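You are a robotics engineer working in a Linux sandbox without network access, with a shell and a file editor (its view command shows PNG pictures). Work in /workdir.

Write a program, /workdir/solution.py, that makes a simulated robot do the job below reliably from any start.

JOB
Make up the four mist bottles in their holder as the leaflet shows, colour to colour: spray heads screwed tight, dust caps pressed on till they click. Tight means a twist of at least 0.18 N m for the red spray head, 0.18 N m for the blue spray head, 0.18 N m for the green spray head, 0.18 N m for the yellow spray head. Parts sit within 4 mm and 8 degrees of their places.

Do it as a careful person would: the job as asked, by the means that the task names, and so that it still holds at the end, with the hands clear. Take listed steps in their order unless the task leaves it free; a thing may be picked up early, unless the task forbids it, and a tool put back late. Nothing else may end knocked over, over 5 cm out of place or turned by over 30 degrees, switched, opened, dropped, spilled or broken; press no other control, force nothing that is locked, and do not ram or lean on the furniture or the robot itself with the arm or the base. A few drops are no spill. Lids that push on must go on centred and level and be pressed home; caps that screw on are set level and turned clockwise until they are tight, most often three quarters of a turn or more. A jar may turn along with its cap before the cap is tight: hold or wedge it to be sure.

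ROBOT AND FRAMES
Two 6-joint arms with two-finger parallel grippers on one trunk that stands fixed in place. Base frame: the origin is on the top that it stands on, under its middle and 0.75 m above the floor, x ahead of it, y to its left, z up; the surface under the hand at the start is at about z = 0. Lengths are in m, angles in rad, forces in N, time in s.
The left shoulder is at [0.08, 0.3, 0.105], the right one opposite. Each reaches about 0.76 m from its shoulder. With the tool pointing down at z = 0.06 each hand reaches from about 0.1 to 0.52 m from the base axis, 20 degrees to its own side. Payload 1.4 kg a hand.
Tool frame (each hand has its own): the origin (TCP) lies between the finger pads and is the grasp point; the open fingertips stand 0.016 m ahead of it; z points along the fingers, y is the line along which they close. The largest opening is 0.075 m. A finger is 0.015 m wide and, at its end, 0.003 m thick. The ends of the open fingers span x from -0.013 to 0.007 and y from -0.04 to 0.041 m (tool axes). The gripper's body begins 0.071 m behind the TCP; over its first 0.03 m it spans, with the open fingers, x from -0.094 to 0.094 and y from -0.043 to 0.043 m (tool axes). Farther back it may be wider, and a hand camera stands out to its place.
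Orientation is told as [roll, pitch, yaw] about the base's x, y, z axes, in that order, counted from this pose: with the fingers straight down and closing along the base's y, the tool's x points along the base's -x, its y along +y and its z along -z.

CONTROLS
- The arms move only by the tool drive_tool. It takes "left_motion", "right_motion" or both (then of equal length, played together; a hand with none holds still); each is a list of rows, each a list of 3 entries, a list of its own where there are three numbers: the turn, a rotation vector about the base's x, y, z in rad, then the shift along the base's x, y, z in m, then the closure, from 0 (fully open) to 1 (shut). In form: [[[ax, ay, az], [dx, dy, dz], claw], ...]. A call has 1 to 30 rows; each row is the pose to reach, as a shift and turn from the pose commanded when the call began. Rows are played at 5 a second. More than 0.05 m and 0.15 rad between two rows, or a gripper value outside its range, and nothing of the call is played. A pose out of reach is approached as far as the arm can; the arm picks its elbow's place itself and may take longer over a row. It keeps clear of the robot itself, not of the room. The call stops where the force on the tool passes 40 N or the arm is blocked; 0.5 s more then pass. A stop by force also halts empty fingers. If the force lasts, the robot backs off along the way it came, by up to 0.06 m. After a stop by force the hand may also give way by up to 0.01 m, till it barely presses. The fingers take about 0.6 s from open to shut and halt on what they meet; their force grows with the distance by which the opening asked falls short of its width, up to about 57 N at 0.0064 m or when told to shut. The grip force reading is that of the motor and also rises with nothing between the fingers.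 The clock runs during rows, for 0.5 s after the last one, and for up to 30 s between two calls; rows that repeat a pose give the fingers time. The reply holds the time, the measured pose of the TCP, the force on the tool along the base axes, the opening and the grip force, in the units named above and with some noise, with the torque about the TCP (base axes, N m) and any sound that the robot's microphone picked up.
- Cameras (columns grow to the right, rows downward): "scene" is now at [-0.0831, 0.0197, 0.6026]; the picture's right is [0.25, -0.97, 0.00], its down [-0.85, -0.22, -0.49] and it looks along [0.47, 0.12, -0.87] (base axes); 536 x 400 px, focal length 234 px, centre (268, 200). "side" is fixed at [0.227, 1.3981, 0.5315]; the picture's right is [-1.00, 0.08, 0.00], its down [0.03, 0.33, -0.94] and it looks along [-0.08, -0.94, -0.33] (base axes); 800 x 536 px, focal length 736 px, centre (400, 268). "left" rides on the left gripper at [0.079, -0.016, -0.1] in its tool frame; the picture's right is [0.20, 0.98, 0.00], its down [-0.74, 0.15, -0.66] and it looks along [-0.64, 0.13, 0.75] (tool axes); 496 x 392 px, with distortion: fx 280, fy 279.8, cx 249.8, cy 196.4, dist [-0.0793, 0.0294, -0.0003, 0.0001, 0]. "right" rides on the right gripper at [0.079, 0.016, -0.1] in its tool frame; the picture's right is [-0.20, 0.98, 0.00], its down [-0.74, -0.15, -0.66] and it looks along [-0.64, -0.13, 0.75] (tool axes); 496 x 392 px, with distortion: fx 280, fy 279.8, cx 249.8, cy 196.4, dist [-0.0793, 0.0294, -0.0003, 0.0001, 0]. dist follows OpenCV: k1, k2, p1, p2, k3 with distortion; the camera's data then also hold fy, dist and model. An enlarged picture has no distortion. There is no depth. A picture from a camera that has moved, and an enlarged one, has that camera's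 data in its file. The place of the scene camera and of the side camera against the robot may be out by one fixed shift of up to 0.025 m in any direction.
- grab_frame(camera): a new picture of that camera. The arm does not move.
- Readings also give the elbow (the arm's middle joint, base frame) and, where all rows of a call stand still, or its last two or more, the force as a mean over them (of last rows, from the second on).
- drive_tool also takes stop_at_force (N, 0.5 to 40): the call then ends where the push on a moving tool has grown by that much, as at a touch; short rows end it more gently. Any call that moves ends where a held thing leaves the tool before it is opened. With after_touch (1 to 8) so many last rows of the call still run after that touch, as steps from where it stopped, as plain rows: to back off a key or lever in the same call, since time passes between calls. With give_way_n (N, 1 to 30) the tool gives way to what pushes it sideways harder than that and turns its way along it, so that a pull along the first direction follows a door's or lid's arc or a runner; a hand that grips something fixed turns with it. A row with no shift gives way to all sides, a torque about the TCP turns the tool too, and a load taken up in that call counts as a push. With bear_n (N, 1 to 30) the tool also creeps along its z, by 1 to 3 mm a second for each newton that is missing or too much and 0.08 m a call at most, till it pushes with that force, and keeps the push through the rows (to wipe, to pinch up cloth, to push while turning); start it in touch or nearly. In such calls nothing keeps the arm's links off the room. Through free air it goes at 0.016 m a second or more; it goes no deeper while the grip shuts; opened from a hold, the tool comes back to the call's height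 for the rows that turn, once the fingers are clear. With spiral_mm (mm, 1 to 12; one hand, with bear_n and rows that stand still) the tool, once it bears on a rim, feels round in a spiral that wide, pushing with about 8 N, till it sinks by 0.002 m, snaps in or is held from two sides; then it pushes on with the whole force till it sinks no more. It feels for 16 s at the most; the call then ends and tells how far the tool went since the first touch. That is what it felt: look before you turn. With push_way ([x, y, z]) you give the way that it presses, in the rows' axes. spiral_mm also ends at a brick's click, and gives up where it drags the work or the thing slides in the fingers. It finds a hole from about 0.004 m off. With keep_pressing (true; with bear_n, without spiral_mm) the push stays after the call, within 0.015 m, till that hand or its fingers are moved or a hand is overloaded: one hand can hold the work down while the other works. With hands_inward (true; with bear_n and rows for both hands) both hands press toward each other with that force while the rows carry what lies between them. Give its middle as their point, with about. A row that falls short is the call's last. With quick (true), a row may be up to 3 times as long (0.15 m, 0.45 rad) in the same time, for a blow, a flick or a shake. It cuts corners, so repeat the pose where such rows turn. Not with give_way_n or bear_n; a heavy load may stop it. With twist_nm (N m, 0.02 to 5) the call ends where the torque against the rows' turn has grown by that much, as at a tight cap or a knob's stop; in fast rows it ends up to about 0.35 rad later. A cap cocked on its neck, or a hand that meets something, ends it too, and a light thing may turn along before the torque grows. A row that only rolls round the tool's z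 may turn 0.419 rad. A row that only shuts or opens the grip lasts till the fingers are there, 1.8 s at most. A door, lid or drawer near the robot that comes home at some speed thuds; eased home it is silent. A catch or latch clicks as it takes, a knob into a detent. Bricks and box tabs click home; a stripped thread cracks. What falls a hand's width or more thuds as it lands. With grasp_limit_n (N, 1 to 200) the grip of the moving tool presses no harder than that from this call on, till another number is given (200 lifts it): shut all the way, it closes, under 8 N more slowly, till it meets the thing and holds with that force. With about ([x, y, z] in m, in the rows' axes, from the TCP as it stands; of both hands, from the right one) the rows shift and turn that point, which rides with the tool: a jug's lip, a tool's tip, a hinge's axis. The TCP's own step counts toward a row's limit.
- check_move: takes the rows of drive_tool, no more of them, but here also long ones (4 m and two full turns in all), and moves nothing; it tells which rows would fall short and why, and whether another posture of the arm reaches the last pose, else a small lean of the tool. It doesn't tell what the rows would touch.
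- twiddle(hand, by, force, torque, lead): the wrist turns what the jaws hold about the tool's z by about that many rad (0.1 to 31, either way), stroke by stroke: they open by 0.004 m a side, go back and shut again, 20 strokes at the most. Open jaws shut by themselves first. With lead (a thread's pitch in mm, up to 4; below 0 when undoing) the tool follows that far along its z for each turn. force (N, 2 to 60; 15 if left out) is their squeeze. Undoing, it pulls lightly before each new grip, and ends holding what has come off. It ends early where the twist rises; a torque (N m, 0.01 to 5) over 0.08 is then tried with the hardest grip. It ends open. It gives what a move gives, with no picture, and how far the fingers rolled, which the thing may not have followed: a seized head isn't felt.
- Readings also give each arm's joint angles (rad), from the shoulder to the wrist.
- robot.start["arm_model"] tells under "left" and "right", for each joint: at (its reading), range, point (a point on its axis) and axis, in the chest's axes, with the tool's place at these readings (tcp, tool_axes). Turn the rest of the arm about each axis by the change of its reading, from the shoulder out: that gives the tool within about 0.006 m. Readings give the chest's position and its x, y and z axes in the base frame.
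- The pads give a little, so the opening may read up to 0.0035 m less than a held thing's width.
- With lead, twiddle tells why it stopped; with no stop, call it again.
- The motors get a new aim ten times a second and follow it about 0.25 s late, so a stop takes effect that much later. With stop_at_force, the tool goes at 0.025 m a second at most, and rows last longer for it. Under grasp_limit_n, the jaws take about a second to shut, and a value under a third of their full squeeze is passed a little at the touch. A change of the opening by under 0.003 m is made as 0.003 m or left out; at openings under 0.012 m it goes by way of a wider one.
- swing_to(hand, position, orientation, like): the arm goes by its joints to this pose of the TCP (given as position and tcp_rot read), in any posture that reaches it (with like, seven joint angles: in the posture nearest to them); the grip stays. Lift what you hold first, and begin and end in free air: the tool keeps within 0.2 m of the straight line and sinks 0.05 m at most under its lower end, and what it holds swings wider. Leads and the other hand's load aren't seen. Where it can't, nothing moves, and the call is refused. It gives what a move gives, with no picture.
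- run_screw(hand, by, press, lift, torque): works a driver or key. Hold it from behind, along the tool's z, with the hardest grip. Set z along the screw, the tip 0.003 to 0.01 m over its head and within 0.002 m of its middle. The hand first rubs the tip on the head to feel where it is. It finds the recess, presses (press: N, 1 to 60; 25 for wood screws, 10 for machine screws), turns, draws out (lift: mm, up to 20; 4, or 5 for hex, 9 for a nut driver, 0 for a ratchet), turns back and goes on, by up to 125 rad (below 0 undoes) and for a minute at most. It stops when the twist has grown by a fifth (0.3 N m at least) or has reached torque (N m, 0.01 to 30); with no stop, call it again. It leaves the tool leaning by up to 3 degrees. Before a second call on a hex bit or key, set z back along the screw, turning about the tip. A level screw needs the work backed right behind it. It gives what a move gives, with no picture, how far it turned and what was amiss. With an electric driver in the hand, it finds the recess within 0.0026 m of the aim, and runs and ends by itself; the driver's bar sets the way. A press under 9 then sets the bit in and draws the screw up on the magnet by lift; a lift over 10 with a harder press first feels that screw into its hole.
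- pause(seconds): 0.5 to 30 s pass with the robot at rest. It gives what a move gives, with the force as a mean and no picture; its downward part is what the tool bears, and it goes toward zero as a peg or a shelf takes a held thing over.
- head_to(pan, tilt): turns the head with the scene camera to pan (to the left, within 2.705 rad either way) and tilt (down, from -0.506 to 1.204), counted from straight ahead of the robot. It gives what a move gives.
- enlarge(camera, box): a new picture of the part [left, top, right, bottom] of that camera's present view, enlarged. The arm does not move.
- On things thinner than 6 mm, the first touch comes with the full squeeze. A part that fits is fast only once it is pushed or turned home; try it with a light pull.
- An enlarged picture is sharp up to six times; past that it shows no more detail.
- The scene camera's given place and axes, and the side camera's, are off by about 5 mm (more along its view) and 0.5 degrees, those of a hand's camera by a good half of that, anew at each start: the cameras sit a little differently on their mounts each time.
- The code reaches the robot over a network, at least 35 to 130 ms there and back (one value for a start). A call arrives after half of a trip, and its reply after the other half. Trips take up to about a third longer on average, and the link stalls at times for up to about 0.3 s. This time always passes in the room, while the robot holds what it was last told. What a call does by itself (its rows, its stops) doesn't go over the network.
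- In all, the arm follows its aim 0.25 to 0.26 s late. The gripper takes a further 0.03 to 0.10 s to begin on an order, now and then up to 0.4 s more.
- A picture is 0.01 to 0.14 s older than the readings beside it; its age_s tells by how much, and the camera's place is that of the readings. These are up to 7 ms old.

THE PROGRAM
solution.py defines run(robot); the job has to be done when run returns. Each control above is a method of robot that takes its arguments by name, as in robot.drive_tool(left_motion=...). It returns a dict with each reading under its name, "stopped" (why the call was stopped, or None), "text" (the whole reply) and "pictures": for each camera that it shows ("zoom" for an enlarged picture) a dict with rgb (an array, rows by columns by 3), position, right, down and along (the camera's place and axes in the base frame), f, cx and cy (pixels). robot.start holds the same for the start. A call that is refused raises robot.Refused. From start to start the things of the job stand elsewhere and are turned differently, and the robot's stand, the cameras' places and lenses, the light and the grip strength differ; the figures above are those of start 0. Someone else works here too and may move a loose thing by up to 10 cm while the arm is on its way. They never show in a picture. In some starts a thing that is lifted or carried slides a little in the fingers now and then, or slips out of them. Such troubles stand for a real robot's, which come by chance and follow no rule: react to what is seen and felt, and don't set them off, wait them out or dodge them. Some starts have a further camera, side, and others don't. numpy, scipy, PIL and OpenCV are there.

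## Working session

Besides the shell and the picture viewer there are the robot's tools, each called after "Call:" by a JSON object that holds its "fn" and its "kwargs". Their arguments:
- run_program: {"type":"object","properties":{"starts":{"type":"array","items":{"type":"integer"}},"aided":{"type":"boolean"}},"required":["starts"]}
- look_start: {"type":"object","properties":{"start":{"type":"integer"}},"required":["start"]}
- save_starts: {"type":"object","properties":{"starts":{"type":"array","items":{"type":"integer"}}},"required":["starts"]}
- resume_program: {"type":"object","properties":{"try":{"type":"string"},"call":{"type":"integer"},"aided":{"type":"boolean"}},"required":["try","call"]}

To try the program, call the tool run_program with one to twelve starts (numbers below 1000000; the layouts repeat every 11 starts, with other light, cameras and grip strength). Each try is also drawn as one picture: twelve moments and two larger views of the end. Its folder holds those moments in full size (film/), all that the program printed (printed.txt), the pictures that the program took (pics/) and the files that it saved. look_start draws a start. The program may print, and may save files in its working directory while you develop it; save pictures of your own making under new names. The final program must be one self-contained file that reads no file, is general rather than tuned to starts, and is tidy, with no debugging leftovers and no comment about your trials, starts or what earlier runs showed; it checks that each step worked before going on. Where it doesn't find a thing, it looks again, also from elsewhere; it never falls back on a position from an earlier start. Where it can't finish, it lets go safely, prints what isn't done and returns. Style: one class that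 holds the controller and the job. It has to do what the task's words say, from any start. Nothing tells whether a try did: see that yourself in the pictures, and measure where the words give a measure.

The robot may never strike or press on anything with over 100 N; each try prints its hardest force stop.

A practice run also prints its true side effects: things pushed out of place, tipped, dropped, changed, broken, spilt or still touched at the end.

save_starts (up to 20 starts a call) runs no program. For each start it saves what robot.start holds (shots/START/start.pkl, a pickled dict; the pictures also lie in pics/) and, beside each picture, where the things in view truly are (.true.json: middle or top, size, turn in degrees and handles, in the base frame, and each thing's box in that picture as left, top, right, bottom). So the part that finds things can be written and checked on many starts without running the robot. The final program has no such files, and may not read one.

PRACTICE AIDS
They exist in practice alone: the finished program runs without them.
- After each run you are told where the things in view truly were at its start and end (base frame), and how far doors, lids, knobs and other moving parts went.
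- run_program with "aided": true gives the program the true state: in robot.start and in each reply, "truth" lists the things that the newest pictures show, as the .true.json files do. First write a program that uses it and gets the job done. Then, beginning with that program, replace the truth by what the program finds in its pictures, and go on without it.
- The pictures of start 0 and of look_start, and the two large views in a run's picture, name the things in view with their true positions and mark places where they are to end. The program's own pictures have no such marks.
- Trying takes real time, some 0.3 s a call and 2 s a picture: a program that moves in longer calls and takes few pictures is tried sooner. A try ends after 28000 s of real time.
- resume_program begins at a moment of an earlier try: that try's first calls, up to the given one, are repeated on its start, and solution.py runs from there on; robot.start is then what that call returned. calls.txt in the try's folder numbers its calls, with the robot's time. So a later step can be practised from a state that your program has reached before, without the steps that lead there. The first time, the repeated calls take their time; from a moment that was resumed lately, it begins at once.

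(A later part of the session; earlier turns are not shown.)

Call:
{"fn": "run_program", "kwargs": {"starts": [66,67,68,69,70,71,72,73], "aided": true}}

```text
start 66: the program ran to its end; ended at 2227 s after 1504 calls; force stops 0; side effects: none; picture: runs/032_start66/film.png
truly, at the start (base frame, m): bottle holder middle [0.321, 0.141, 0.02], turned -90.0 degrees; red mist bottle middle [0.12, 0.133, 0.068], turned -8.0 degrees; dip tube middle [0.404, -0.169, 0.077], turned -65.0 degrees; blue mist bottle middle [0.16, 0.603, 0.068], turned 49.0 degrees; dip tube middle [0.425, -0.212, 0.077], turned -65.0 degrees; green mist bottle middle [0.121, 0.4, 0.068], turned -137.0 degrees; dip tube middle [0.445, -0.256, 0.077], turned -65.0 degrees; yellow mist bottle middle [0.209, 0.262, 0.068], turned 36.0 degrees; dip tube middle [0.465, -0.299, 0.077], turned -65.0 degrees; red spray head middle [0.423, -0.023, 0.013], turned 131.0 degrees; red dust cap middle [0.244, -0.393, 0.012], turned 89.0 degrees; blue spray head middle [0.143, -0.389, 0.013], turned -119.0 degrees; blue dust cap middle [0.319, -0.331, 0.012], turned -140.0 degrees; green spray head middle [0.194, 0.025, 0.013], turned -9.0 degrees; green dust cap middle [0.26, -0.063, 0.012], turned 169.0 degrees; yellow spray head middle [0.161, -0.124, 0.013], turned 70.0 degrees
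truly, at the end (base frame, m): bottle holder middle [0.327, 0.141, 0.02], turned -90.0 degrees; red mist bottle middle [0.329, 0.255, 0.073], turned -63.0 degrees; dip tube middle [0.328, 0.025, 0.09], turned -112.0 degrees; blue mist bottle middle [0.328, 0.179, 0.073], turned -151.0 degrees; dip tube middle [0.329, 0.103, 0.09], turned -131.0 degrees; green mist bottle middle [0.328, 0.103, 0.073], turned 28.0 degrees; dip tube middle [0.328, 0.179, 0.09], turned -129.0 degrees; yellow mist bottle middle [0.327, 0.025, 0.073], turned -65.0 degrees; dip tube middle [0.329, 0.255, 0.09], turned -145.0 degrees; red spray head middle [0.329, 0.255, 0.147], turned -26.0 degrees; red dust cap middle [0.329, 0.255, 0.159], turned 102.0 degrees; blue spray head middle [0.328, 0.179, 0.147], turned -38.0 degrees; blue dust cap middle [0.328, 0.179, 0.159], turned 108.0 degrees; green spray head middle [0.328, 0.103, 0.147], turned -43.0 degrees; green dust cap middle [0.328, 0.103, 0.159], turned 109.0 degrees; yellow spray head middle [0.327, 0.025, 0.147], turned 43.0 degrees
All four bottles are made up.

start 67: the program ran to its end; ended at 2481 s after 1735 calls; force stops 1, the hardest at 40 N; side effects: none; picture: runs/032_start67/film.png
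truly, at the start (base frame, m): bottle holder middle [0.282, -0.167, 0.02], turned 10.0 degrees; red mist bottle middle [0.159, -0.062, 0.068], turned -15.0 degrees; dip tube middle [0.369, -0.389, 0.077], turned -87.0 degrees; blue mist bottle middle [0.251, 0.257, 0.068], turned 1.0 degrees; dip tube middle [0.372, -0.437, 0.077], turned -87.0 degrees; green mist bottle middle [0.378, 0.07, 0.068], turned 14.0 degrees; dip tube middle [0.375, -0.485, 0.077], turned -87.0 degrees; yellow mist bottle middle [0.247, 0.167, 0.068], turned 8.0 degrees; dip tube middle [0.378, -0.533, 0.077], turned -87.0 degrees; red spray head middle [0.281, -0.479, 0.013], turned 87.0 degrees; red dust cap middle [0.281, -0.546, 0.012], turned 173.0 degrees; blue spray head middle [0.077, -0.587, 0.013], turned -102.0 degrees; blue dust cap middle [0.272, -0.65, 0.012], turned -162.0 degrees; green spray head middle [0.236, -0.294, 0.013], turned -119.0 degrees; green dust cap middle [0.229, -0.383, 0.012], turned -112.0 degrees; yellow spray head middle [0.498, -0.497, 0.013], turned -48.0 degrees
truly, at the end (base frame, m): bottle holder middle [0.284, -0.172, 0.02], turned 12.0 degrees; red mist bottle middle [0.172, -0.198, 0.073], turned -99.0 degrees; dip tube middle [0.322, -0.163, 0.09], turned -112.0 degrees; blue mist bottle middle [0.248, -0.179, 0.073], turned 173.0 degrees; dip tube middle [0.172, -0.198, 0.09], turned 144.0 degrees; green mist bottle middle [0.322, -0.164, 0.073], turned -121.0 degrees; dip tube middle [0.249, -0.179, 0.09], turned -101.0 degrees; yellow mist bottle middle [0.397, -0.148, 0.073], turned -152.0 degrees; dip tube middle [0.397, -0.148, 0.09], turned -88.0 degrees; red spray head middle [0.172, -0.198, 0.147], turned -175.0 degrees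; red dust cap middle [0.172, -0.198, 0.159], turned 10.0 degrees; blue spray head middle [0.248, -0.179, 0.147], turned 0.0 degrees; blue dust cap middle [0.248, -0.179, 0.159], turned 153.0 degrees; green spray head middle [0.322, -0.164, 0.147], turned 36.0 degrees; green dust cap middle [0.322, -0.164, 0.159], turned 166.0 degrees; yellow spray head middle [0.397, -0.148, 0.147], turned -176.0 degrees
All four bottles are made up.

start 68: the program ran to its end; ended at 2194 s after 1449 calls; force stops 0; side effects: none; picture: runs/032_start68/film.png
truly, at the start (base frame, m): bottle holder middle [0.285, -0.228, 0.02], turned -85.0 degrees; red mist bottle middle [0.125, -0.094, 0.068], turned 108.0 degrees; dip tube middle [0.351, -0.504, 0.077], turned -93.0 degrees; blue mist bottle middle [0.246, 0.053, 0.068], turned -77.0 degrees; dip tube middle [0.348, -0.552, 0.077], turned -93.0 degrees; green mist bottle middle [0.082, 0.093, 0.068], turned -55.0 degrees; dip tube middle [0.346, -0.6, 0.077], turned -93.0 degrees; yellow mist bottle middle [0.129, 0.022, 0.023], turned 2.0 degrees; dip tube middle [0.343, -0.648, 0.077], turned -93.0 degrees; red spray head middle [0.428, -0.611, 0.013], turned -129.0 degrees; red dust cap middle [0.202, -0.399, 0.012], turned -11.0 degrees; blue spray head middle [0.195, -0.633, 0.013], turned 9.0 degrees; blue dust cap middle [0.142, -0.189, 0.012], turned 95.0 degrees; green spray head middle [0.359, -0.738, 0.013], turned 146.0 degrees; green dust cap middle [0.208, -0.536, 0.012], turned -168.0 degrees; yellow spray head middle [0.1, -0.441, 0.013], turned -132.0 degrees
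truly, at the end (base frame, m): bottle holder middle [0.288, -0.227, 0.02], turned -84.0 degrees; red mist bottle middle [0.277, -0.113, 0.073], turned -3.0 degrees; dip tube middle [0.301, -0.34, 0.09], turned -124.0 degrees; blue mist bottle middle [0.285, -0.189, 0.073], turned 179.0 degrees; dip tube middle [0.286, -0.188, 0.09], turned -105.0 degrees; green mist bottle middle [0.292, -0.266, 0.073], turned -172.0 degrees; dip tube middle [0.293, -0.266, 0.09], turned -115.0 degrees; yellow mist bottle middle [0.3, -0.34, 0.073], turned 72.0 degrees; dip tube middle [0.277, -0.112, 0.09], turned -75.0 degrees; red spray head middle [0.277, -0.113, 0.147], turned -82.0 degrees; red dust cap middle [0.277, -0.113, 0.159], turned 102.0 degrees; blue spray head middle [0.285, -0.189, 0.147], turned -47.0 degrees; blue dust cap middle [0.285, -0.189, 0.159], turned 95.0 degrees; green spray head middle [0.292, -0.266, 0.147], turned 31.0 degrees; green dust cap middle [0.292, -0.266, 0.16], turned 138.0 degrees; yellow spray head middle [0.3, -0.34, 0.147], turned 16.0 degrees
All four bottles are made up.

start 69: the program ran to its end; ended at 2265 s after 1608 calls; force stops 0; side effects: none; picture: runs/032_start69/film.png
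truly, at the start (base frame, m): bottle holder middle [0.282, 0.17, 0.02], turned -90.0 degrees; red mist bottle middle [0.213, 0.406, 0.068], turned 157.0 degrees; dip tube middle [0.369, -0.08, 0.077], turned -84.0 degrees; blue mist bottle middle [0.367, 0.243, 0.068], turned -170.0 degrees; dip tube middle [0.375, -0.128, 0.077], turned -84.0 degrees; green mist bottle middle [0.312, 0.494, 0.068], turned -66.0 degrees; dip tube middle [0.38, -0.176, 0.077], turned -84.0 degrees; yellow mist bottle middle [0.264, 0.591, 0.068], turned -174.0 degrees; dip tube middle [0.386, -0.224, 0.077], turned -84.0 degrees; red spray head middle [0.136, 0.17, 0.013], turned -20.0 degrees; red dust cap middle [0.392, 0.156, 0.012], turned 84.0 degrees; blue spray head middle [0.456, -0.118, 0.013], turned -30.0 degrees; blue dust cap middle [0.204, 0.125, 0.012], turned 174.0 degrees; green spray head middle [0.159, -0.325, 0.013], turned 138.0 degrees; green dust cap middle [0.371, 0.084, 0.012], turned -169.0 degrees; yellow spray head middle [0.055, -0.085, 0.013], turned -10.0 degrees
truly, at the end (base frame, m): bottle holder middle [0.292, 0.169, 0.02], turned -89.0 degrees; red mist bottle middle [0.291, 0.284, 0.073], turned 9.0 degrees; dip tube middle [0.292, 0.205, 0.09], turned 147.0 degrees; blue mist bottle middle [0.292, 0.206, 0.073], turned -5.0 degrees; dip tube middle [0.293, 0.13, 0.09], turned -117.0 degrees; green mist bottle middle [0.293, 0.131, 0.073], turned 128.0 degrees; dip tube middle [0.293, 0.055, 0.09], turned -161.0 degrees; yellow mist bottle middle [0.292, 0.056, 0.073], turned 11.0 degrees; dip tube middle [0.291, 0.284, 0.09], turned -109.0 degrees; red spray head middle [0.291, 0.284, 0.147], turned -20.0 degrees; red dust cap middle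 [0.291, 0.284, 0.159], turned 110.0 degrees; blue spray head middle [0.292, 0.206, 0.147], turned -163.0 degrees; blue dust cap middle [0.292, 0.206, 0.159], turned 99.0 degrees; green spray head middle [0.293, 0.131, 0.147], turned -44.0 degrees; green dust cap middle [0.293, 0.131, 0.159], turned 125.0 degrees; yellow spray head middle [0.292, 0.056, 0.147], turned 13.0 degrees
All four bottles are made up.

start 70: the program ran to its end; ended at 2305 s after 1631 calls; force stops 0; side effects: none; picture: runs/032_start70/film.png
truly, at the start (base frame, m): bottle holder middle [0.274, 0.053, 0.02], turned -89.0 degrees; red mist bottle middle [0.236, 0.256, 0.068], turned 88.0 degrees; dip tube middle [0.359, -0.231, 0.077], turned -92.0 degrees; blue mist bottle middle [0.406, 0.037, 0.068], turned 10.0 degrees; dip tube middle [0.357, -0.279, 0.077], turned -92.0 degrees; green mist bottle middle [0.188, 0.425, 0.068], turned -2.0 degrees; dip tube middle [0.356, -0.327, 0.077], turned -92.0 degrees; yellow mist bottle middle [0.138, 0.102, 0.068], turned 103.0 degrees; dip tube middle [0.355, -0.375, 0.077], turned -92.0 degrees; red spray head middle [0.367, -0.142, 0.013], turned -163.0 degrees; red dust cap middle [0.246, -0.158, 0.012], turned -141.0 degrees; blue spray head middle [0.461, -0.207, 0.013], turned -106.0 degrees; blue dust cap middle [0.044, -0.141, 0.012], turned 169.0 degrees; green spray head middle [0.144, 0.029, 0.013], turned -70.0 degrees; green dust cap middle [0.166, -0.341, 0.012], turned 113.0 degrees; yellow spray head middle [0.412, -0.055, 0.013], turned -74.0 degrees
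truly, at the end (base frame, m): bottle holder middle [0.278, 0.053, 0.02], turned -91.0 degrees; red mist bottle middle [0.281, 0.166, 0.073], turned -30.0 degrees; dip tube middle [0.276, 0.015, 0.09], turned -154.0 degrees; blue mist bottle middle [0.279, 0.091, 0.073], turned -43.0 degrees; dip tube middle [0.282, 0.166, 0.09], turned -121.0 degrees; green mist bottle middle [0.276, 0.015, 0.073], turned 176.0 degrees; dip tube middle [0.279, 0.092, 0.09], turned -101.0 degrees; yellow mist bottle middle [0.275, -0.06, 0.073], turned 14.0 degrees; dip tube middle [0.276, -0.059, 0.09], turned -85.0 degrees; red spray head middle [0.281, 0.166, 0.147], turned -63.0 degrees; red dust cap middle [0.281, 0.166, 0.159], turned 16.0 degrees; blue spray head middle [0.279, 0.091, 0.147], turned -48.0 degrees; blue dust cap middle [0.279, 0.091, 0.159], turned 105.0 degrees; green spray head middle [0.276, 0.015, 0.147], turned -73.0 degrees; green dust cap middle [0.276, 0.015, 0.159], turned 83.0 degrees; yellow spray head middle [0.275, -0.06, 0.147], turned -74.0 degrees
All four bottles are made up.

start 71: the program ran to its end; ended at 2314 s after 1527 calls; force stops 0; side effects: none; picture: runs/032_start71/film.png
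truly, at the start (base frame, m): bottle holder middle [0.324, 0.195, 0.02], turned 89.0 degrees; red mist bottle middle [0.298, 0.414, 0.068], turned -153.0 degrees; dip tube middle [0.432, -0.085, 0.077], turned -90.0 degrees; blue mist bottle middle [0.09, 0.157, 0.068], turned -154.0 degrees; dip tube middle [0.433, -0.133, 0.077], turned -90.0 degrees; green mist bottle middle [0.192, 0.491, 0.068], turned 122.0 degrees; dip tube middle [0.434, -0.182, 0.077], turned -89.0 degrees; yellow mist bottle middle [0.418, 0.419, 0.068], turned 122.0 degrees; dip tube middle [0.433, -0.229, 0.077], turned -90.0 degrees; red spray head middle [0.424, 0.051, 0.013], turned -125.0 degrees; red dust cap middle [0.26, -0.141, 0.012], turned 18.0 degrees; blue spray head middle [0.179, -0.136, 0.013], turned 156.0 degrees; blue dust cap middle [0.163, 0.112, 0.012], turned -126.0 degrees; green spray head middle [0.422, 0.162, 0.013], turned 91.0 degrees; green dust cap middle [0.22, 0.012, 0.012], turned -123.0 degrees; yellow spray head middle [0.156, 0.037, 0.013], turned 161.0 degrees
truly, at the end (base frame, m): bottle holder middle [0.327, 0.195, 0.02], turned 89.0 degrees; red mist bottle middle [0.325, 0.081, 0.073], turned 81.0 degrees; dip tube middle [0.327, 0.157, 0.09], turned -156.0 degrees; blue mist bottle middle [0.328, 0.158, 0.073], turned 9.0 degrees; dip tube middle [0.329, 0.234, 0.09], turned -130.0 degrees; green mist bottle middle [0.329, 0.234, 0.073], turned -39.0 degrees; dip tube middle [0.325, 0.081, 0.09], turned -153.0 degrees; yellow mist bottle middle [0.33, 0.308, 0.073], turned 77.0 degrees; dip tube middle [0.331, 0.308, 0.09], turned -86.0 degrees; red spray head middle [0.325, 0.081, 0.147], turned 21.0 degrees; red dust cap middle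 [0.325, 0.081, 0.159], turned 147.0 degrees; blue spray head middle [0.328, 0.158, 0.147], turned -137.0 degrees; blue dust cap middle [0.328, 0.158, 0.16], turned 104.0 degrees; green spray head middle [0.329, 0.234, 0.147], turned -8.0 degrees; green dust cap middle [0.329, 0.234, 0.159], turned 114.0 degrees; yellow spray head middle [0.33, 0.308, 0.147], turned -110.0 degrees
All four bottles are made up.

start 72: the program ran to its end; ended at 2476 s after 1618 calls; force stops 0; side effects: none; picture: runs/032_start72/film.png
truly, at the start (base frame, m): bottle holder middle [0.361, 0.022, 0.02], turned 97.0 degrees; red mist bottle middle [0.223, 0.397, 0.068], turned -138.0 degrees; dip tube middle [0.381, -0.288, 0.077], turned -98.0 degrees; blue mist bottle middle [0.135, 0.037, 0.068], turned -118.0 degrees; dip tube middle [0.375, -0.336, 0.077], turned -98.0 degrees; green mist bottle middle [0.355, 0.25, 0.068], turned 53.0 degrees; dip tube middle [0.369, -0.383, 0.077], turned -98.0 degrees; yellow mist bottle middle [0.2, 0.125, 0.068], turned 179.0 degrees; dip tube middle [0.362, -0.431, 0.077], turned -98.0 degrees; red spray head middle [0.26, -0.172, 0.013], turned -180.0 degrees; red dust cap middle [0.293, -0.411, 0.012], turned 136.0 degrees; blue spray head middle [0.154, -0.226, 0.013], turned -77.0 degrees; blue dust cap middle [0.092, -0.033, 0.012], turned 102.0 degrees; green spray head middle [0.346, -0.216, 0.013], turned 35.0 degrees; yellow spray head middle [0.486, -0.251, 0.013], turned -119.0 degrees; yellow dust cap middle [0.215, -0.089, 0.012], turned 19.0 degrees
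truly, at the end (base frame, m): bottle holder middle [0.369, 0.03, 0.02], turned 97.0 degrees; red mist bottle middle [0.381, -0.083, 0.073], turned 51.0 degrees; dip tube middle [0.382, -0.083, 0.09], turned -156.0 degrees; blue mist bottle middle [0.372, -0.009, 0.073], turned -157.0 degrees; dip tube middle [0.372, -0.008, 0.09], turned -119.0 degrees; green mist bottle middle [0.364, 0.067, 0.073], turned 18.0 degrees; dip tube middle [0.363, 0.065, 0.09], turned -36.0 degrees; yellow mist bottle middle [0.356, 0.144, 0.073], turned 141.0 degrees; dip tube middle [0.356, 0.144, 0.09], turned -91.0 degrees; red spray head middle [0.381, -0.083, 0.147], turned 5.0 degrees; red dust cap middle [0.381, -0.083, 0.16], turned 97.0 degrees; blue spray head middle [0.372, -0.009, 0.147], turned -39.0 degrees; blue dust cap middle [0.372, -0.009, 0.159], turned 68.0 degrees; green spray head middle [0.363, 0.054, 0.158], turned 146.0 degrees; green dust cap middle [0.136, -0.391, 0.012], turned 33.0 degrees; yellow spray head middle [0.356, 0.144, 0.147], turned -41.0 degrees
Not done: green spray head of the green bottle, green dust cap of the green bottle

start 73: the program ran to its end; ended at 2298 s after 1468 calls; force stops 0; side effects: none; picture: runs/032_start73/film.png
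truly, at the start (base frame, m): bottle holder middle [0.287, 0.288, 0.02], turned -92.0 degrees; red mist bottle middle [0.332, 0.682, 0.068], turned -36.0 degrees; dip tube middle [0.427, -0.003, 0.077], turned -87.0 degrees; blue mist bottle middle [0.299, 0.536, 0.068], turned -126.0 degrees; dip tube middle [0.429, -0.051, 0.077], turned -87.0 degrees; green mist bottle middle [0.09, 0.497, 0.068], turned 141.0 degrees; dip tube middle [0.431, -0.099, 0.077], turned -87.0 degrees; yellow mist bottle middle [0.203, 0.399, 0.068], turned -90.0 degrees; dip tube middle [0.433, -0.147, 0.077], turned -87.0 degrees; red spray head middle [0.189, 0.146, 0.013], turned 56.0 degrees; red dust cap middle [0.384, 0.126, 0.012], turned -23.0 degrees; blue spray head middle [0.134, -0.217, 0.013], turned -47.0 degrees; blue dust cap middle [0.38, 0.25, 0.012], turned 177.0 degrees; green spray head middle [0.096, 0.118, 0.013], turned -43.0 degrees; green dust cap middle [0.247, 0.053, 0.012], turned -166.0 degrees; yellow spray head middle [0.117, -0.005, 0.013], turned -21.0 degrees
truly, at the end (base frame, m): bottle holder middle [0.289, 0.288, 0.02], turned -93.0 degrees; red mist bottle middle [0.294, 0.402, 0.073], turned 164.0 degrees; dip tube middle [0.294, 0.401, 0.09], turned -136.0 degrees; blue mist bottle middle [0.29, 0.325, 0.073], turned -127.0 degrees; dip tube middle [0.29, 0.324, 0.09], turned -11.0 degrees; green mist bottle middle [0.287, 0.25, 0.073], turned -80.0 degrees; dip tube middle [0.285, 0.173, 0.09], turned -84.0 degrees; yellow mist bottle middle [0.285, 0.173, 0.073], turned 81.0 degrees; dip tube middle [0.288, 0.25, 0.09], turned -124.0 degrees; red spray head middle [0.294, 0.402, 0.147], turned -130.0 degrees; red dust cap middle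 [0.294, 0.402, 0.159], turned 75.0 degrees; blue spray head middle [0.284, 0.313, 0.158], turned 134.0 degrees; blue dust cap middle [0.38, 0.25, 0.012], turned 177.0 degrees; green spray head middle [0.287, 0.25, 0.147], turned -11.0 degrees; green dust cap middle [0.287, 0.25, 0.159], turned 128.0 degrees; yellow spray head middle [0.285, 0.173, 0.147], turned 86.0 degrees
Not done: blue spray head of the blue bottle, blue dust cap of the blue bottle
```

```bash
cd /workdir/dev; export PYTHONPATH=$PYTHONPATH:/workdir/dev:/workdir; cat > ev.py <<'E'
import sys,glob,re
for d in sorted(glob.glob(f'/workdir/runs/{sys.argv[1]}*')):
    L=open(d+'/log.txt').read().split('\n');out=[];last=''
    for l in L:
        m=re.match(r'\[(\d+) (\d+)s\] *(.*)',l)
        if not m: continue
        t=m[3]
        if t.startswith('attend'): last=t[7:]
        if t.startswith('!! attend'): out.append(f'{m[1]}[{"".join(w[0] for w in last.split())}] '+t[23:-2][:75])
        elif re.match(r'>> (stopped(?!.*torque)|heard(?!: snap)|.*out of reach)|find |find_moved|let_go|real',t): out.append(f'{m[1]} '+re.sub(r'\(.*?\)|; the commanded.*|\.\d+','',t)[:70])
    print(d[14:],open(d+'/printed.txt').read().strip()[-90:].replace('\n',' '),'|',' | '.join(out))
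E
python ev.py 032
```

```text
032_start66 All four bottles are made up. | 1505 real 2901 cpu 129
032_start67 All four bottles are made up. | 689 >> left hand out of reach, approached as far as the arm can: row 5  | 981 >> stopped in row 6 : the force on the tool passed its limit at 40 N  | 1278[ysh] 'the yellow spray head is not where it should be | 1279 find yellow spray head | 1736 real 3163 cpu 151
032_start68 All four bottles are made up. | 1450 real 2770 cpu 147
032_start69 All four bottles are made up. | 673[bsh] 'the left hand is blocked | 1128[bsh] 'the left hand is blocked | 1361[rdc] 'the red dust cap is not where it should be | 1534 find red dust cap | 1609 real 2820 cpu 154
032_start70 All four bottles are made up. | 117[bmb] 'the blue mist bottle does not go onto its seat | 317[dt] 'the left hand is blocked | 1632 real 2955 cpu 139
032_start71 All four bottles are made up. | 110[bmb] 'the blue mist bottle does not go onto its seat | 124[bmb] 'the right hand is blocked | 705 >> right hand out of reach, approached as far as the arm can: row 1  | 1295[rdc] 'the red dust cap is not where it should be | 1437 find red dust cap | 1528 real 2792 cpu 123
032_start72 Not done: green spray head of the green bottle, green dust cap of the green bottle | 965[gsh] 'the green spray head is not where it should be | 1164 find green spray head | 1289[gsh] 'the green spray head was not found | 1290 find green spray head | 1439[gsh] 'the green spray head was not found | 1619 real 2822 cpu 138
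032_start73 Not done: blue spray head of the blue bottle, blue dust cap of the blue bottle | 643[bsh] 'the blue spray head is not where it should be | 1057 find blue spray head | 1187[bsh] 'the blue spray head was not found | 1188 find blue spray head | 1311[bsh] 'the blue spray head was not found | 1469 real 2685 cpu 159
```

```bash
cd /workdir; ls; ls src dev; wc -l src/*.py; cat dev/opts.json 2>/dev/null || cat opts.json; ls runs | tail -20
```

```text
dev
kin0.py
mont.py
pics
runs
shots
show_layouts.py
solution.py
src
start0
dev:
D.pkl
X4.pkl
blobfit.py
boxfit.py
build.py
bundle.py
cal4.py
core.py
db.py
db2.py
e1.py
e10.py
e11.py
e12.py
e13.py
e2.py
e3.py
e4.py
e5.py
e6.py
e7.py
e8.py
e9.py
ed.py
ev.py
fake.py
fingercal.py
grid.py
kin.py
lay.py
lg.py
modelfit.py
mv.py
opts.json
ov.py
refit.py
shapecal.py
sm.py
src_bak1
src_bak2
src_bak3
t1.py
t10.py
t11.py
t12.py
t2.py
t3.py
t4.py
t5.py
t6.py
t7.py
t8.py
t9.py
tools.py
x1.py
x2.py
x2h.py

src:
a2_const.py
a_head.py
b2_plan.py
b_vision.py
c_est.py
d_see.py
e_plan.py
f_move.py
g_job.py
h_ops.py
y_run.py
z_log.py
    77 src/a2_const.py
   263 src/a_head.py
   132 src/b2_plan.py
   335 src/b_vision.py
   168 src/c_est.py
   216 src/d_see.py
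   211 src/e_plan.py
    96 src/f_move.py
   122 src/g_job.py
   354 src/h_ops.py
     4 src/y_run.py
   176 src/z_log.py
  2154 total
{"do":"job.run()","maxfail":5}
026_start65
026_start69
027_start66
027_start67
027_start68
028_start67
029_start66
029_start67
029_start68
029_start69
030_start67
031_start67
032_start66
032_start67
032_start68
032_start69
032_start70
032_start71
032_start72
032_start73
```

```bash
cd /workdir; cat src/h_ops.py
```

```text
    # ------------------------------------------------------------ handling parts

    def lose(self, thing):
        """Forgets where a thing is; one that has left the jaws is taken to lie on the table below."""
        if thing.parent in self.arms:
            thing.parent.held = None
            self.put(thing, None, laid_down(thing.kind, self.frame(thing)), on_table(0.01, 0.2))
        thing.known = thing.done = False

    def is_there(self, thing):
        """Tells whether the scene camera shows a thing where it was, or at least does not gainsay that."""
        thing.known, thing.missed = True, False
        thing.known = thing in self.look("scene", [thing], self.bounds(thing)) or not thing.missed
        return thing.known

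    def find(self, thing):
        """Seeks a thing that was not where it should be: first where it stood, then everywhere."""
        for arm in self.arms:
            self.park(arm)
        thing.known = thing.parent is not None
        for stand in (self.holder, self.rack):
            if not self.is_there(stand):
                self.find_moved(stand)
        if not (thing.known and self.is_there(thing)):
            self.hunt([thing], self.frame(thing)[:3, 3])
        if not thing.known:
            thing.tries += 2
            raise RuntimeError(f"the {thing.name} was not found")

    def find_moved(self, stand):
        """Seeks the holder or the rack anew and keeps it the same way round."""
        before, sense = self.frame(stand), stand.sense
        self.find_stands([stand])
        if not stand.known:
            self.put(stand, None, before, on_table(0.005, 0.05))
        if stand.local[:3, 0] @ before[:3, 0] < 0:
            self.flip(stand)
        stand.sense = sense

    def watch(self, arm, wanted, points, sure=lambda: True, wide=False):
        """Looks with a hand's camera, then from elsewhere, until the wanted things are seen well enough.

        A wide look only checks that none of them is missing from where it should show.
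        """
        unseen, other = list(wanted), self.other(arm)
        for thing in wanted:
            thing.missed = False
        for camera in (arm.name, "scene", other.name):
            if camera != other.name or self.take_view(other, points.mean(0), owners=wanted):
                sought = [thing for thing in wanted if thing in unseen or thing is arm.held]
                seen = self.look(camera, sought, None if wide and camera == arm.name else points)
                unseen = [thing for thing in unseen if thing not in seen]
                if sure() and not any(thing.missed or not wide for thing in unseen):
                    break
        if wide:
            self.park(other)
        for thing in unseen:
            if thing.missed:
                if thing is not arm.held:
                    self.lose(thing)
                raise RuntimeError(f"the {thing.name} is not where it should be")

    def line_up(self, arm, aim, wanted, points, sure=lambda: True):
        """Looks and corrects until the hand is where aim() wants it."""
        for _ in range(3):
            self.settle(arm, aim())
            self.watch(arm, wanted, points, sure)
            if np.linalg.norm(between(self.frame(arm), aim())[:3]) < 0.0025 and sure():
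                break
        self.park(self.other(arm))
        self.settle(arm, aim())

    def holds(self, arm, way):
        return way.widths[0] - 0.004 < arm.gap < way.widths[1] + 0.003

    def check_grip(self, arm):
        if not self.holds(arm, arm.held.way):
            raise RuntimeError(f"the {arm.held.name} has slipped")

    def goal(self, part):
        return self.frame(part.support) @ part.seat

    def misfit(self, thing, goal):
        """How far a thing is off a pose: sideways, upward, and in the lean of its axis."""
        frame = self.frame(thing)
        off = (frame - goal)[:3] @ np.r_[thing.form.middle, 1]
        return math.hypot(*off[:2]), off[2], angle_between(frame[:3, 2], goal[:3, 2])

    def is_seated(self, part):
        aside, above, lean = self.misfit(part, self.goal(part))
        loose = part.kind in ("head", "cap") and not part.done
        return (part.parent is part.support and aside < 0.004 and -0.013 < above < (0.006 if loose else 0.0035)
                and lean < (0.25 if loose else 0.1))

    def pick_up(self, part):
        if part.kind == "cap" and part.parent is None:
            self.make_out_ends(part, 2)
        arm, part.way, grip = self.plan_pick(part, self.goal(part))
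        planned, way = self.frame(part), part.way
        off = self.standoff(arm, planned @ grip, part)
        self.set_jaws(arm, way.opening)
        self.reach(arm, pose(off) @ planned @ grip)
        self.watch(arm, [part], self.bounds(part), wide=True)
        change = between(planned, self.frame(part))
        if np.linalg.norm(change[:3]) > 0.012 or np.linalg.norm(change[3:]) > 0.25:
            return
        gripped = carry(self.frame(part), way.centred.mean(0) + np.outer((-0.02, 0.02), Z))
        self.line_up(arm, lambda: pose(0.03 * unit(off)) @ self.frame(part) @ grip, [part], gripped)
        self.settle(arm, self.frame(part) @ grip)
        self.set_jaws(arm, 0, way.force)
        if not self.holds(arm, way):
            self.loosen(part, self.leeway(part))
            raise RuntimeError(f"the jaws missed the {part.name}")
        if part.parent:
            self.loosen(part.parent, 0.2 * self.leeway(part.parent))
        self.take_hold(arm, part)
        arm.retreat = pose(way.lift * Z) @ self.frame(arm)
        self.withdraw(arm)
        self.check_grip(arm)
        self.loosen(part, 0.4 * SLIP)
        self.look(arm.name, [part], self.bounds(part))

    def take_hold(self, arm, part):
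        """The flat jaws have brought the part to the middle between them."""
        self.hand_over(part, arm)
        arm.held, offsets = part, part.way.centred @ part.local[:3, :3].T
        self.loosen(part, [0.001, 0.003, 0.001, 0.05, 0.02, 0.05 if len(offsets) > 1 else 0.3])
        rows = np.array([lever(offset)[1] for offset in offsets]) @ self.selector(part.slot)
        self.observe(rows, -(part.local[:3, 3] + offsets)[:, 1], np.full(len(rows), 0.0003 if len(rows) > 1 else 0.002))

    def deliver(self, part):
        """Puts a held part in its place, or on the table where another grip can take it on."""
        arm = part.parent
        spin, merit = self.plan_place(arm, self.goal(part)) if part.way is STYLES[part.kind] else (None, 0)
        if merit < 0.1 or part.tries % 3 == 2:
            rest = self.plan_rest(arm, self.goal(part))
            if rest.merit > (merit + 0.05 if merit < 0.1 else 0.1):
                part.tries += part.tries % 3 == 2
                return self.lay_aside(arm, rest.frame)
        if merit <= 0:
            raise RuntimeError(f"the {part.name} cannot be brought to its place")
        return self.put_down(arm, part.support, part.seat @ spin)

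    def lay_aside(self, arm, rest):
        thing = arm.held
        spin, merit = self.plan_place(arm, rest)
        if merit <= 0:
            raise RuntimeError(f"the {thing.name} cannot be put down")
        self.reach(arm, pose(thing.way.lift * Z) @ rest @ spin @ inverse(thing.local))
        for height in (0.02, 0.001):
            self.loosen(thing, 0.3 * SLIP)
            self.look(arm.name, [thing])
            self.settle(arm, pose(height * Z) @ rest @ spin @ inverse(thing.local), rounds=3)
        self.release(arm, None, laid_down(thing.kind, self.frame(thing)), on_table(0.003, 0.06))

    def put_down(self, arm, support, seat):
        part, way = arm.held, arm.held.way

        def aim(height):
            return pose(height * Z) @ self.frame(support) @ seat @ inverse(part.local)

        def line_up(height):
            rim = way.entry[0] - 0.008
            self.line_up(arm, lambda: aim(height), [part, support], carry(self.goal(part), np.outer((rim - 0.025, rim + 0.035), Z)),
                         lambda: self.doubt(part, support, rim - height) < way.sure)

        self.reach(arm, aim(way.lift))
        self.check_grip(arm)
        self.loosen(part, 0.4 * SLIP)
        self.watch(arm, [part, support], self.bounds(part, support), wide=True)
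        for height in way.entry:
            line_up(height)
        self.slide(arm, aim(way.drop), 0.3)
        if self.misfit(part, self.goal(part))[1] < way.slack + 0.003:
            self.settle(arm, aim(way.drop), rounds=2)
        self.loosen(part, 0.3 * SLIP)
        self.look(arm.name, [part])
        aside, above, _ = self.misfit(part, self.goal(part))
        if aside > 0.006 or above > way.slack:
            raise RuntimeError(f"the {part.name} does not go onto its seat")
        self.release(arm, support, seat, 0.4 * PLAY)

    def release(self, arm, parent, local, sigmas):
        """Opens the jaws, draws back, and makes sure that the thing has stayed."""
        thing = arm.held
        self.set_jaws(arm, thing.way.opening)
        arm.held = None
        arm.retreat = pose(self.standoff(arm, self.frame(arm), thing)) @ self.frame(arm)
        self.put(thing, parent, local, sigmas)
        if parent:
            self.loosen(self.holder, 0.2 * SHOVE)
        self.withdraw(arm)
        self.watch(arm, [thing], self.bounds(thing))

    # ------------------------------------------------------------ screwing and pressing

    def stroke(self, arm, head, grip, angles, hard):
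        """Grips a head, turns it while pressing the bottle down, lets go and turns back; gives why it stopped."""
        way = STYLES["screw"]
        self.line_up(arm, lambda: pose(self.frame(head)[:3, 3]) @ turn(2, angles[0]) @ grip, [head, head.support],
                     carry(self.frame(head), np.outer((-0.03, 0.04), Z)))
        self.set_jaws(arm, 0, 200 if hard else 25)
        if not self.holds(arm, way):
            raise RuntimeError(f"the jaws missed the {head.name}")
        sinks = np.minimum((angles[0] - angles) / math.tau * PITCH, max(head.local[2, 3] - HEAD_HOME, 0))
        tools = pose(self.frame(head)[:3, 3] - np.outer(sinks, Z)) @ turn(2, angles) @ grip
        postures = self.pushing(arm, tools, 25 if hard else 10)
        stopped = (self.follow(arm, postures[:1], 0.4, touching=True)
                   or self.follow(arm, postures[1:], 0.5 if hard else 0.9, touching=True, twist_nm=TIGHT if hard else 0.15))
        if not stopped:
            self.move(arm, solve_joints(arm.base, tools[-1:]), 0.6, touching=True)
        LOGSTROKE(self, arm, head)
        reached = np.linalg.norm(tools[:, :3, :3] - self.frame(arm)[:3, :3], axis=(1, 2)).argmin()
        self.set_jaws(arm, way.opening)
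        head.local = pose(-sinks[reached] * Z) @ head.local
        self.loosen(head, [0.0004, 0.0004, 0.001, 0.01, 0.01, 0])
        self.loosen(head.support, [0.0008, 0.0008, 0.0002, 0.008, 0.008, 0])
        self.loosen(self.holder, np.array([0.001, 0.001, 0, 0, 0, 0.006]) * (1 + hard))
        self.move(arm, solve_joints(arm.base, tools[reached::-1]))
        return stopped

    def screw(self, head):
        """Turns a head down, and on until it has twice stopped the hand with the full twist."""
        way = STYLES["screw"]
        arm, grip, angles = self.plan_strokes(head)
        self.set_jaws(arm, way.opening)
        self.reach(arm, pose(self.frame(head)[:3, 3]) @ turn(2, angles[0]) @ grip @ pose(-way.back * Z))
        self.watch(arm, [head, head.support], self.bounds(head, head.support), wide=True)
        stops, stopped = 0, None
        for _ in range(10 + math.ceil(30 / np.ptp(angles))):
            hard = bool(stopped) or head.local[2, 3] < HEAD_HOME + 0.0005
            stopped = self.stroke(arm, head, grip, angles[:10] if hard else angles, hard)
            stops += bool(hard and stopped and "torque" in stopped and head.local[2, 3] < HEAD_HOME + 0.002)
            if stops == 2:
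                self.put(head, head.support, pose(HEAD_HOME * Z), [0.0002, 0.0002, 0.0005, 0.004, 0.004, 0.001])
                return self.withdraw(arm)
        raise RuntimeError(f"the {head.name} does not get tight")

    def press(self, cap):
        """Presses a cap with the shut fingertips until it clicks."""
        way = STYLES["press"]
        arm, grip = self.plan_press(cap)

        def aim(height):
            return pose(self.frame(cap)[:3, 3] + height * Z) @ grip

        self.set_jaws(arm, 0)
        self.reach(arm, aim(way.lift))
        for force in (20, 27):
            snaps = self.snaps
            self.line_up(arm, lambda: aim(0.008), [cap], self.bounds(cap))
            self.settle(arm, aim(0.0015))
            if not self.follow(arm, self.pushing(arm, aim(-0.001)[None], force), 0.25, touching=True):
                self.move(arm, solve_joints(arm.base, aim(0.003)[None]), 0.5, touching=True)
            self.loosen(cap, [0.0005, 0.0005, 0.002, 0.03, 0.03, 0])
            self.loosen(self.holder, 0.2 * SHOVE)
            if self.snaps > snaps:
                return self.withdraw(arm)
        self.withdraw(arm)
        self.watch(arm, [cap, cap.support], self.bounds(cap, cap.support))
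        if cap.local[2, 3] > CAP_HOME + 0.0007:
            raise RuntimeError(f"the {cap.name} does not click")
        return None

    # ------------------------------------------------------------ the job

    def attend(self, part):
        """Does whatever a part needs next until it is in its place and fast."""
        for _ in range(10):
            if not part.known or not part.support.known:
                self.find(part.support if part.known else part)
            elif part.parent in self.arms:
                self.deliver(part)
            elif not self.is_seated(part):
                self.pick_up(part)
            else:
                if part.kind == "head":
                    self.screw(part)
                elif part.kind == "cap":
                    self.press(part)
                part.done = True
                return
        raise RuntimeError(f"the {part.name} does not get to its place")

    def next_part(self):
        """The part in a hand, else the least tried one of the earliest step that is left."""
        waiting = [next(((stage, part) for stage, part in enumerate(stack) if not part.done), None) for stack in self.stacks]
        waiting = [(stage, part) for stage, part in filter(None, waiting) if part.tries < PATIENCE]
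        held = [arm.held for arm in self.arms if arm.held]
        return next(iter(held), None) or min(waiting, key=lambda each: (each[0], each[1].tries), default=(0, None))[1]

    def recover(self):
        """Frees the hands after something went wrong."""
        self.note(self.robot.pause(seconds=0.5))
        for arm in self.arms:
            if arm.held and not self.holds(arm, arm.held.way):
                self.lose(arm.held)
            if not arm.held and arm.claw == 1:
                self.set_jaws(arm, min(arm.gap + 0.018, 0.075))
            self.withdraw(arm)
            if arm.held and arm.held.tries >= PATIENCE:
                self.let_go(arm)

    def let_go(self, arm):
        """Puts what a hand holds on the table."""
        for _ in range(3):
            with contextlib.suppress(RuntimeError, self.robot.Refused):
                rest = self.plan_rest(arm) if arm.held else None
                if rest and rest.merit > 0:
                    self.lay_aside(arm, rest.frame)
        if arm.held:
            with contextlib.suppress(RuntimeError, self.robot.Refused):
                lowered = pose(-self.bounds(arm.held)[:, 2].min() * Z) @ self.frame(arm)
                self.follow(arm, solve_joints(arm.base, lowered[None]), stop_at_force=8)
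            self.lose(arm.held)
            self.set_jaws(arm, 0.075)

    def inspect(self):
        """With the hands clear, makes sure that what was done still holds."""
        for arm in self.arms:
            self.park(arm)
        for bottle, _, head, cap in self.stacks:
            shown = [part for part in (bottle, head, cap) if part.done]
            if shown:
                self.look("scene", shown, self.bounds(*shown))
            for part in shown:
                part.done = self.is_seated(part)

    def work(self):
        for _ in range(2):
            while part := self.next_part():
                if part.kind == "tube" and part.parent is self.rack:
                    self.share_out_tubes()
                    part = self.next_part()
                try:
                    self.attend(part)
                except (RuntimeError, self.robot.Refused):
                    part.tries += 1
                    with contextlib.suppress(RuntimeError, self.robot.Refused):
                        self.recover()
            self.inspect()
            if not self.next_part():
                break

    def run(self):
        try:
            self.get_ready()
            self.work()
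        except (RuntimeError, self.robot.Refused) as trouble:
            print("Stopped:", trouble)
        left = [f"{part.name} of the {colour} bottle" for colour, stack in zip(COLOURS, self.stacks)
                for part in stack if not part.done]
        print("Not done: " + ", ".join(left) if left else "All four bottles are made up.")
```

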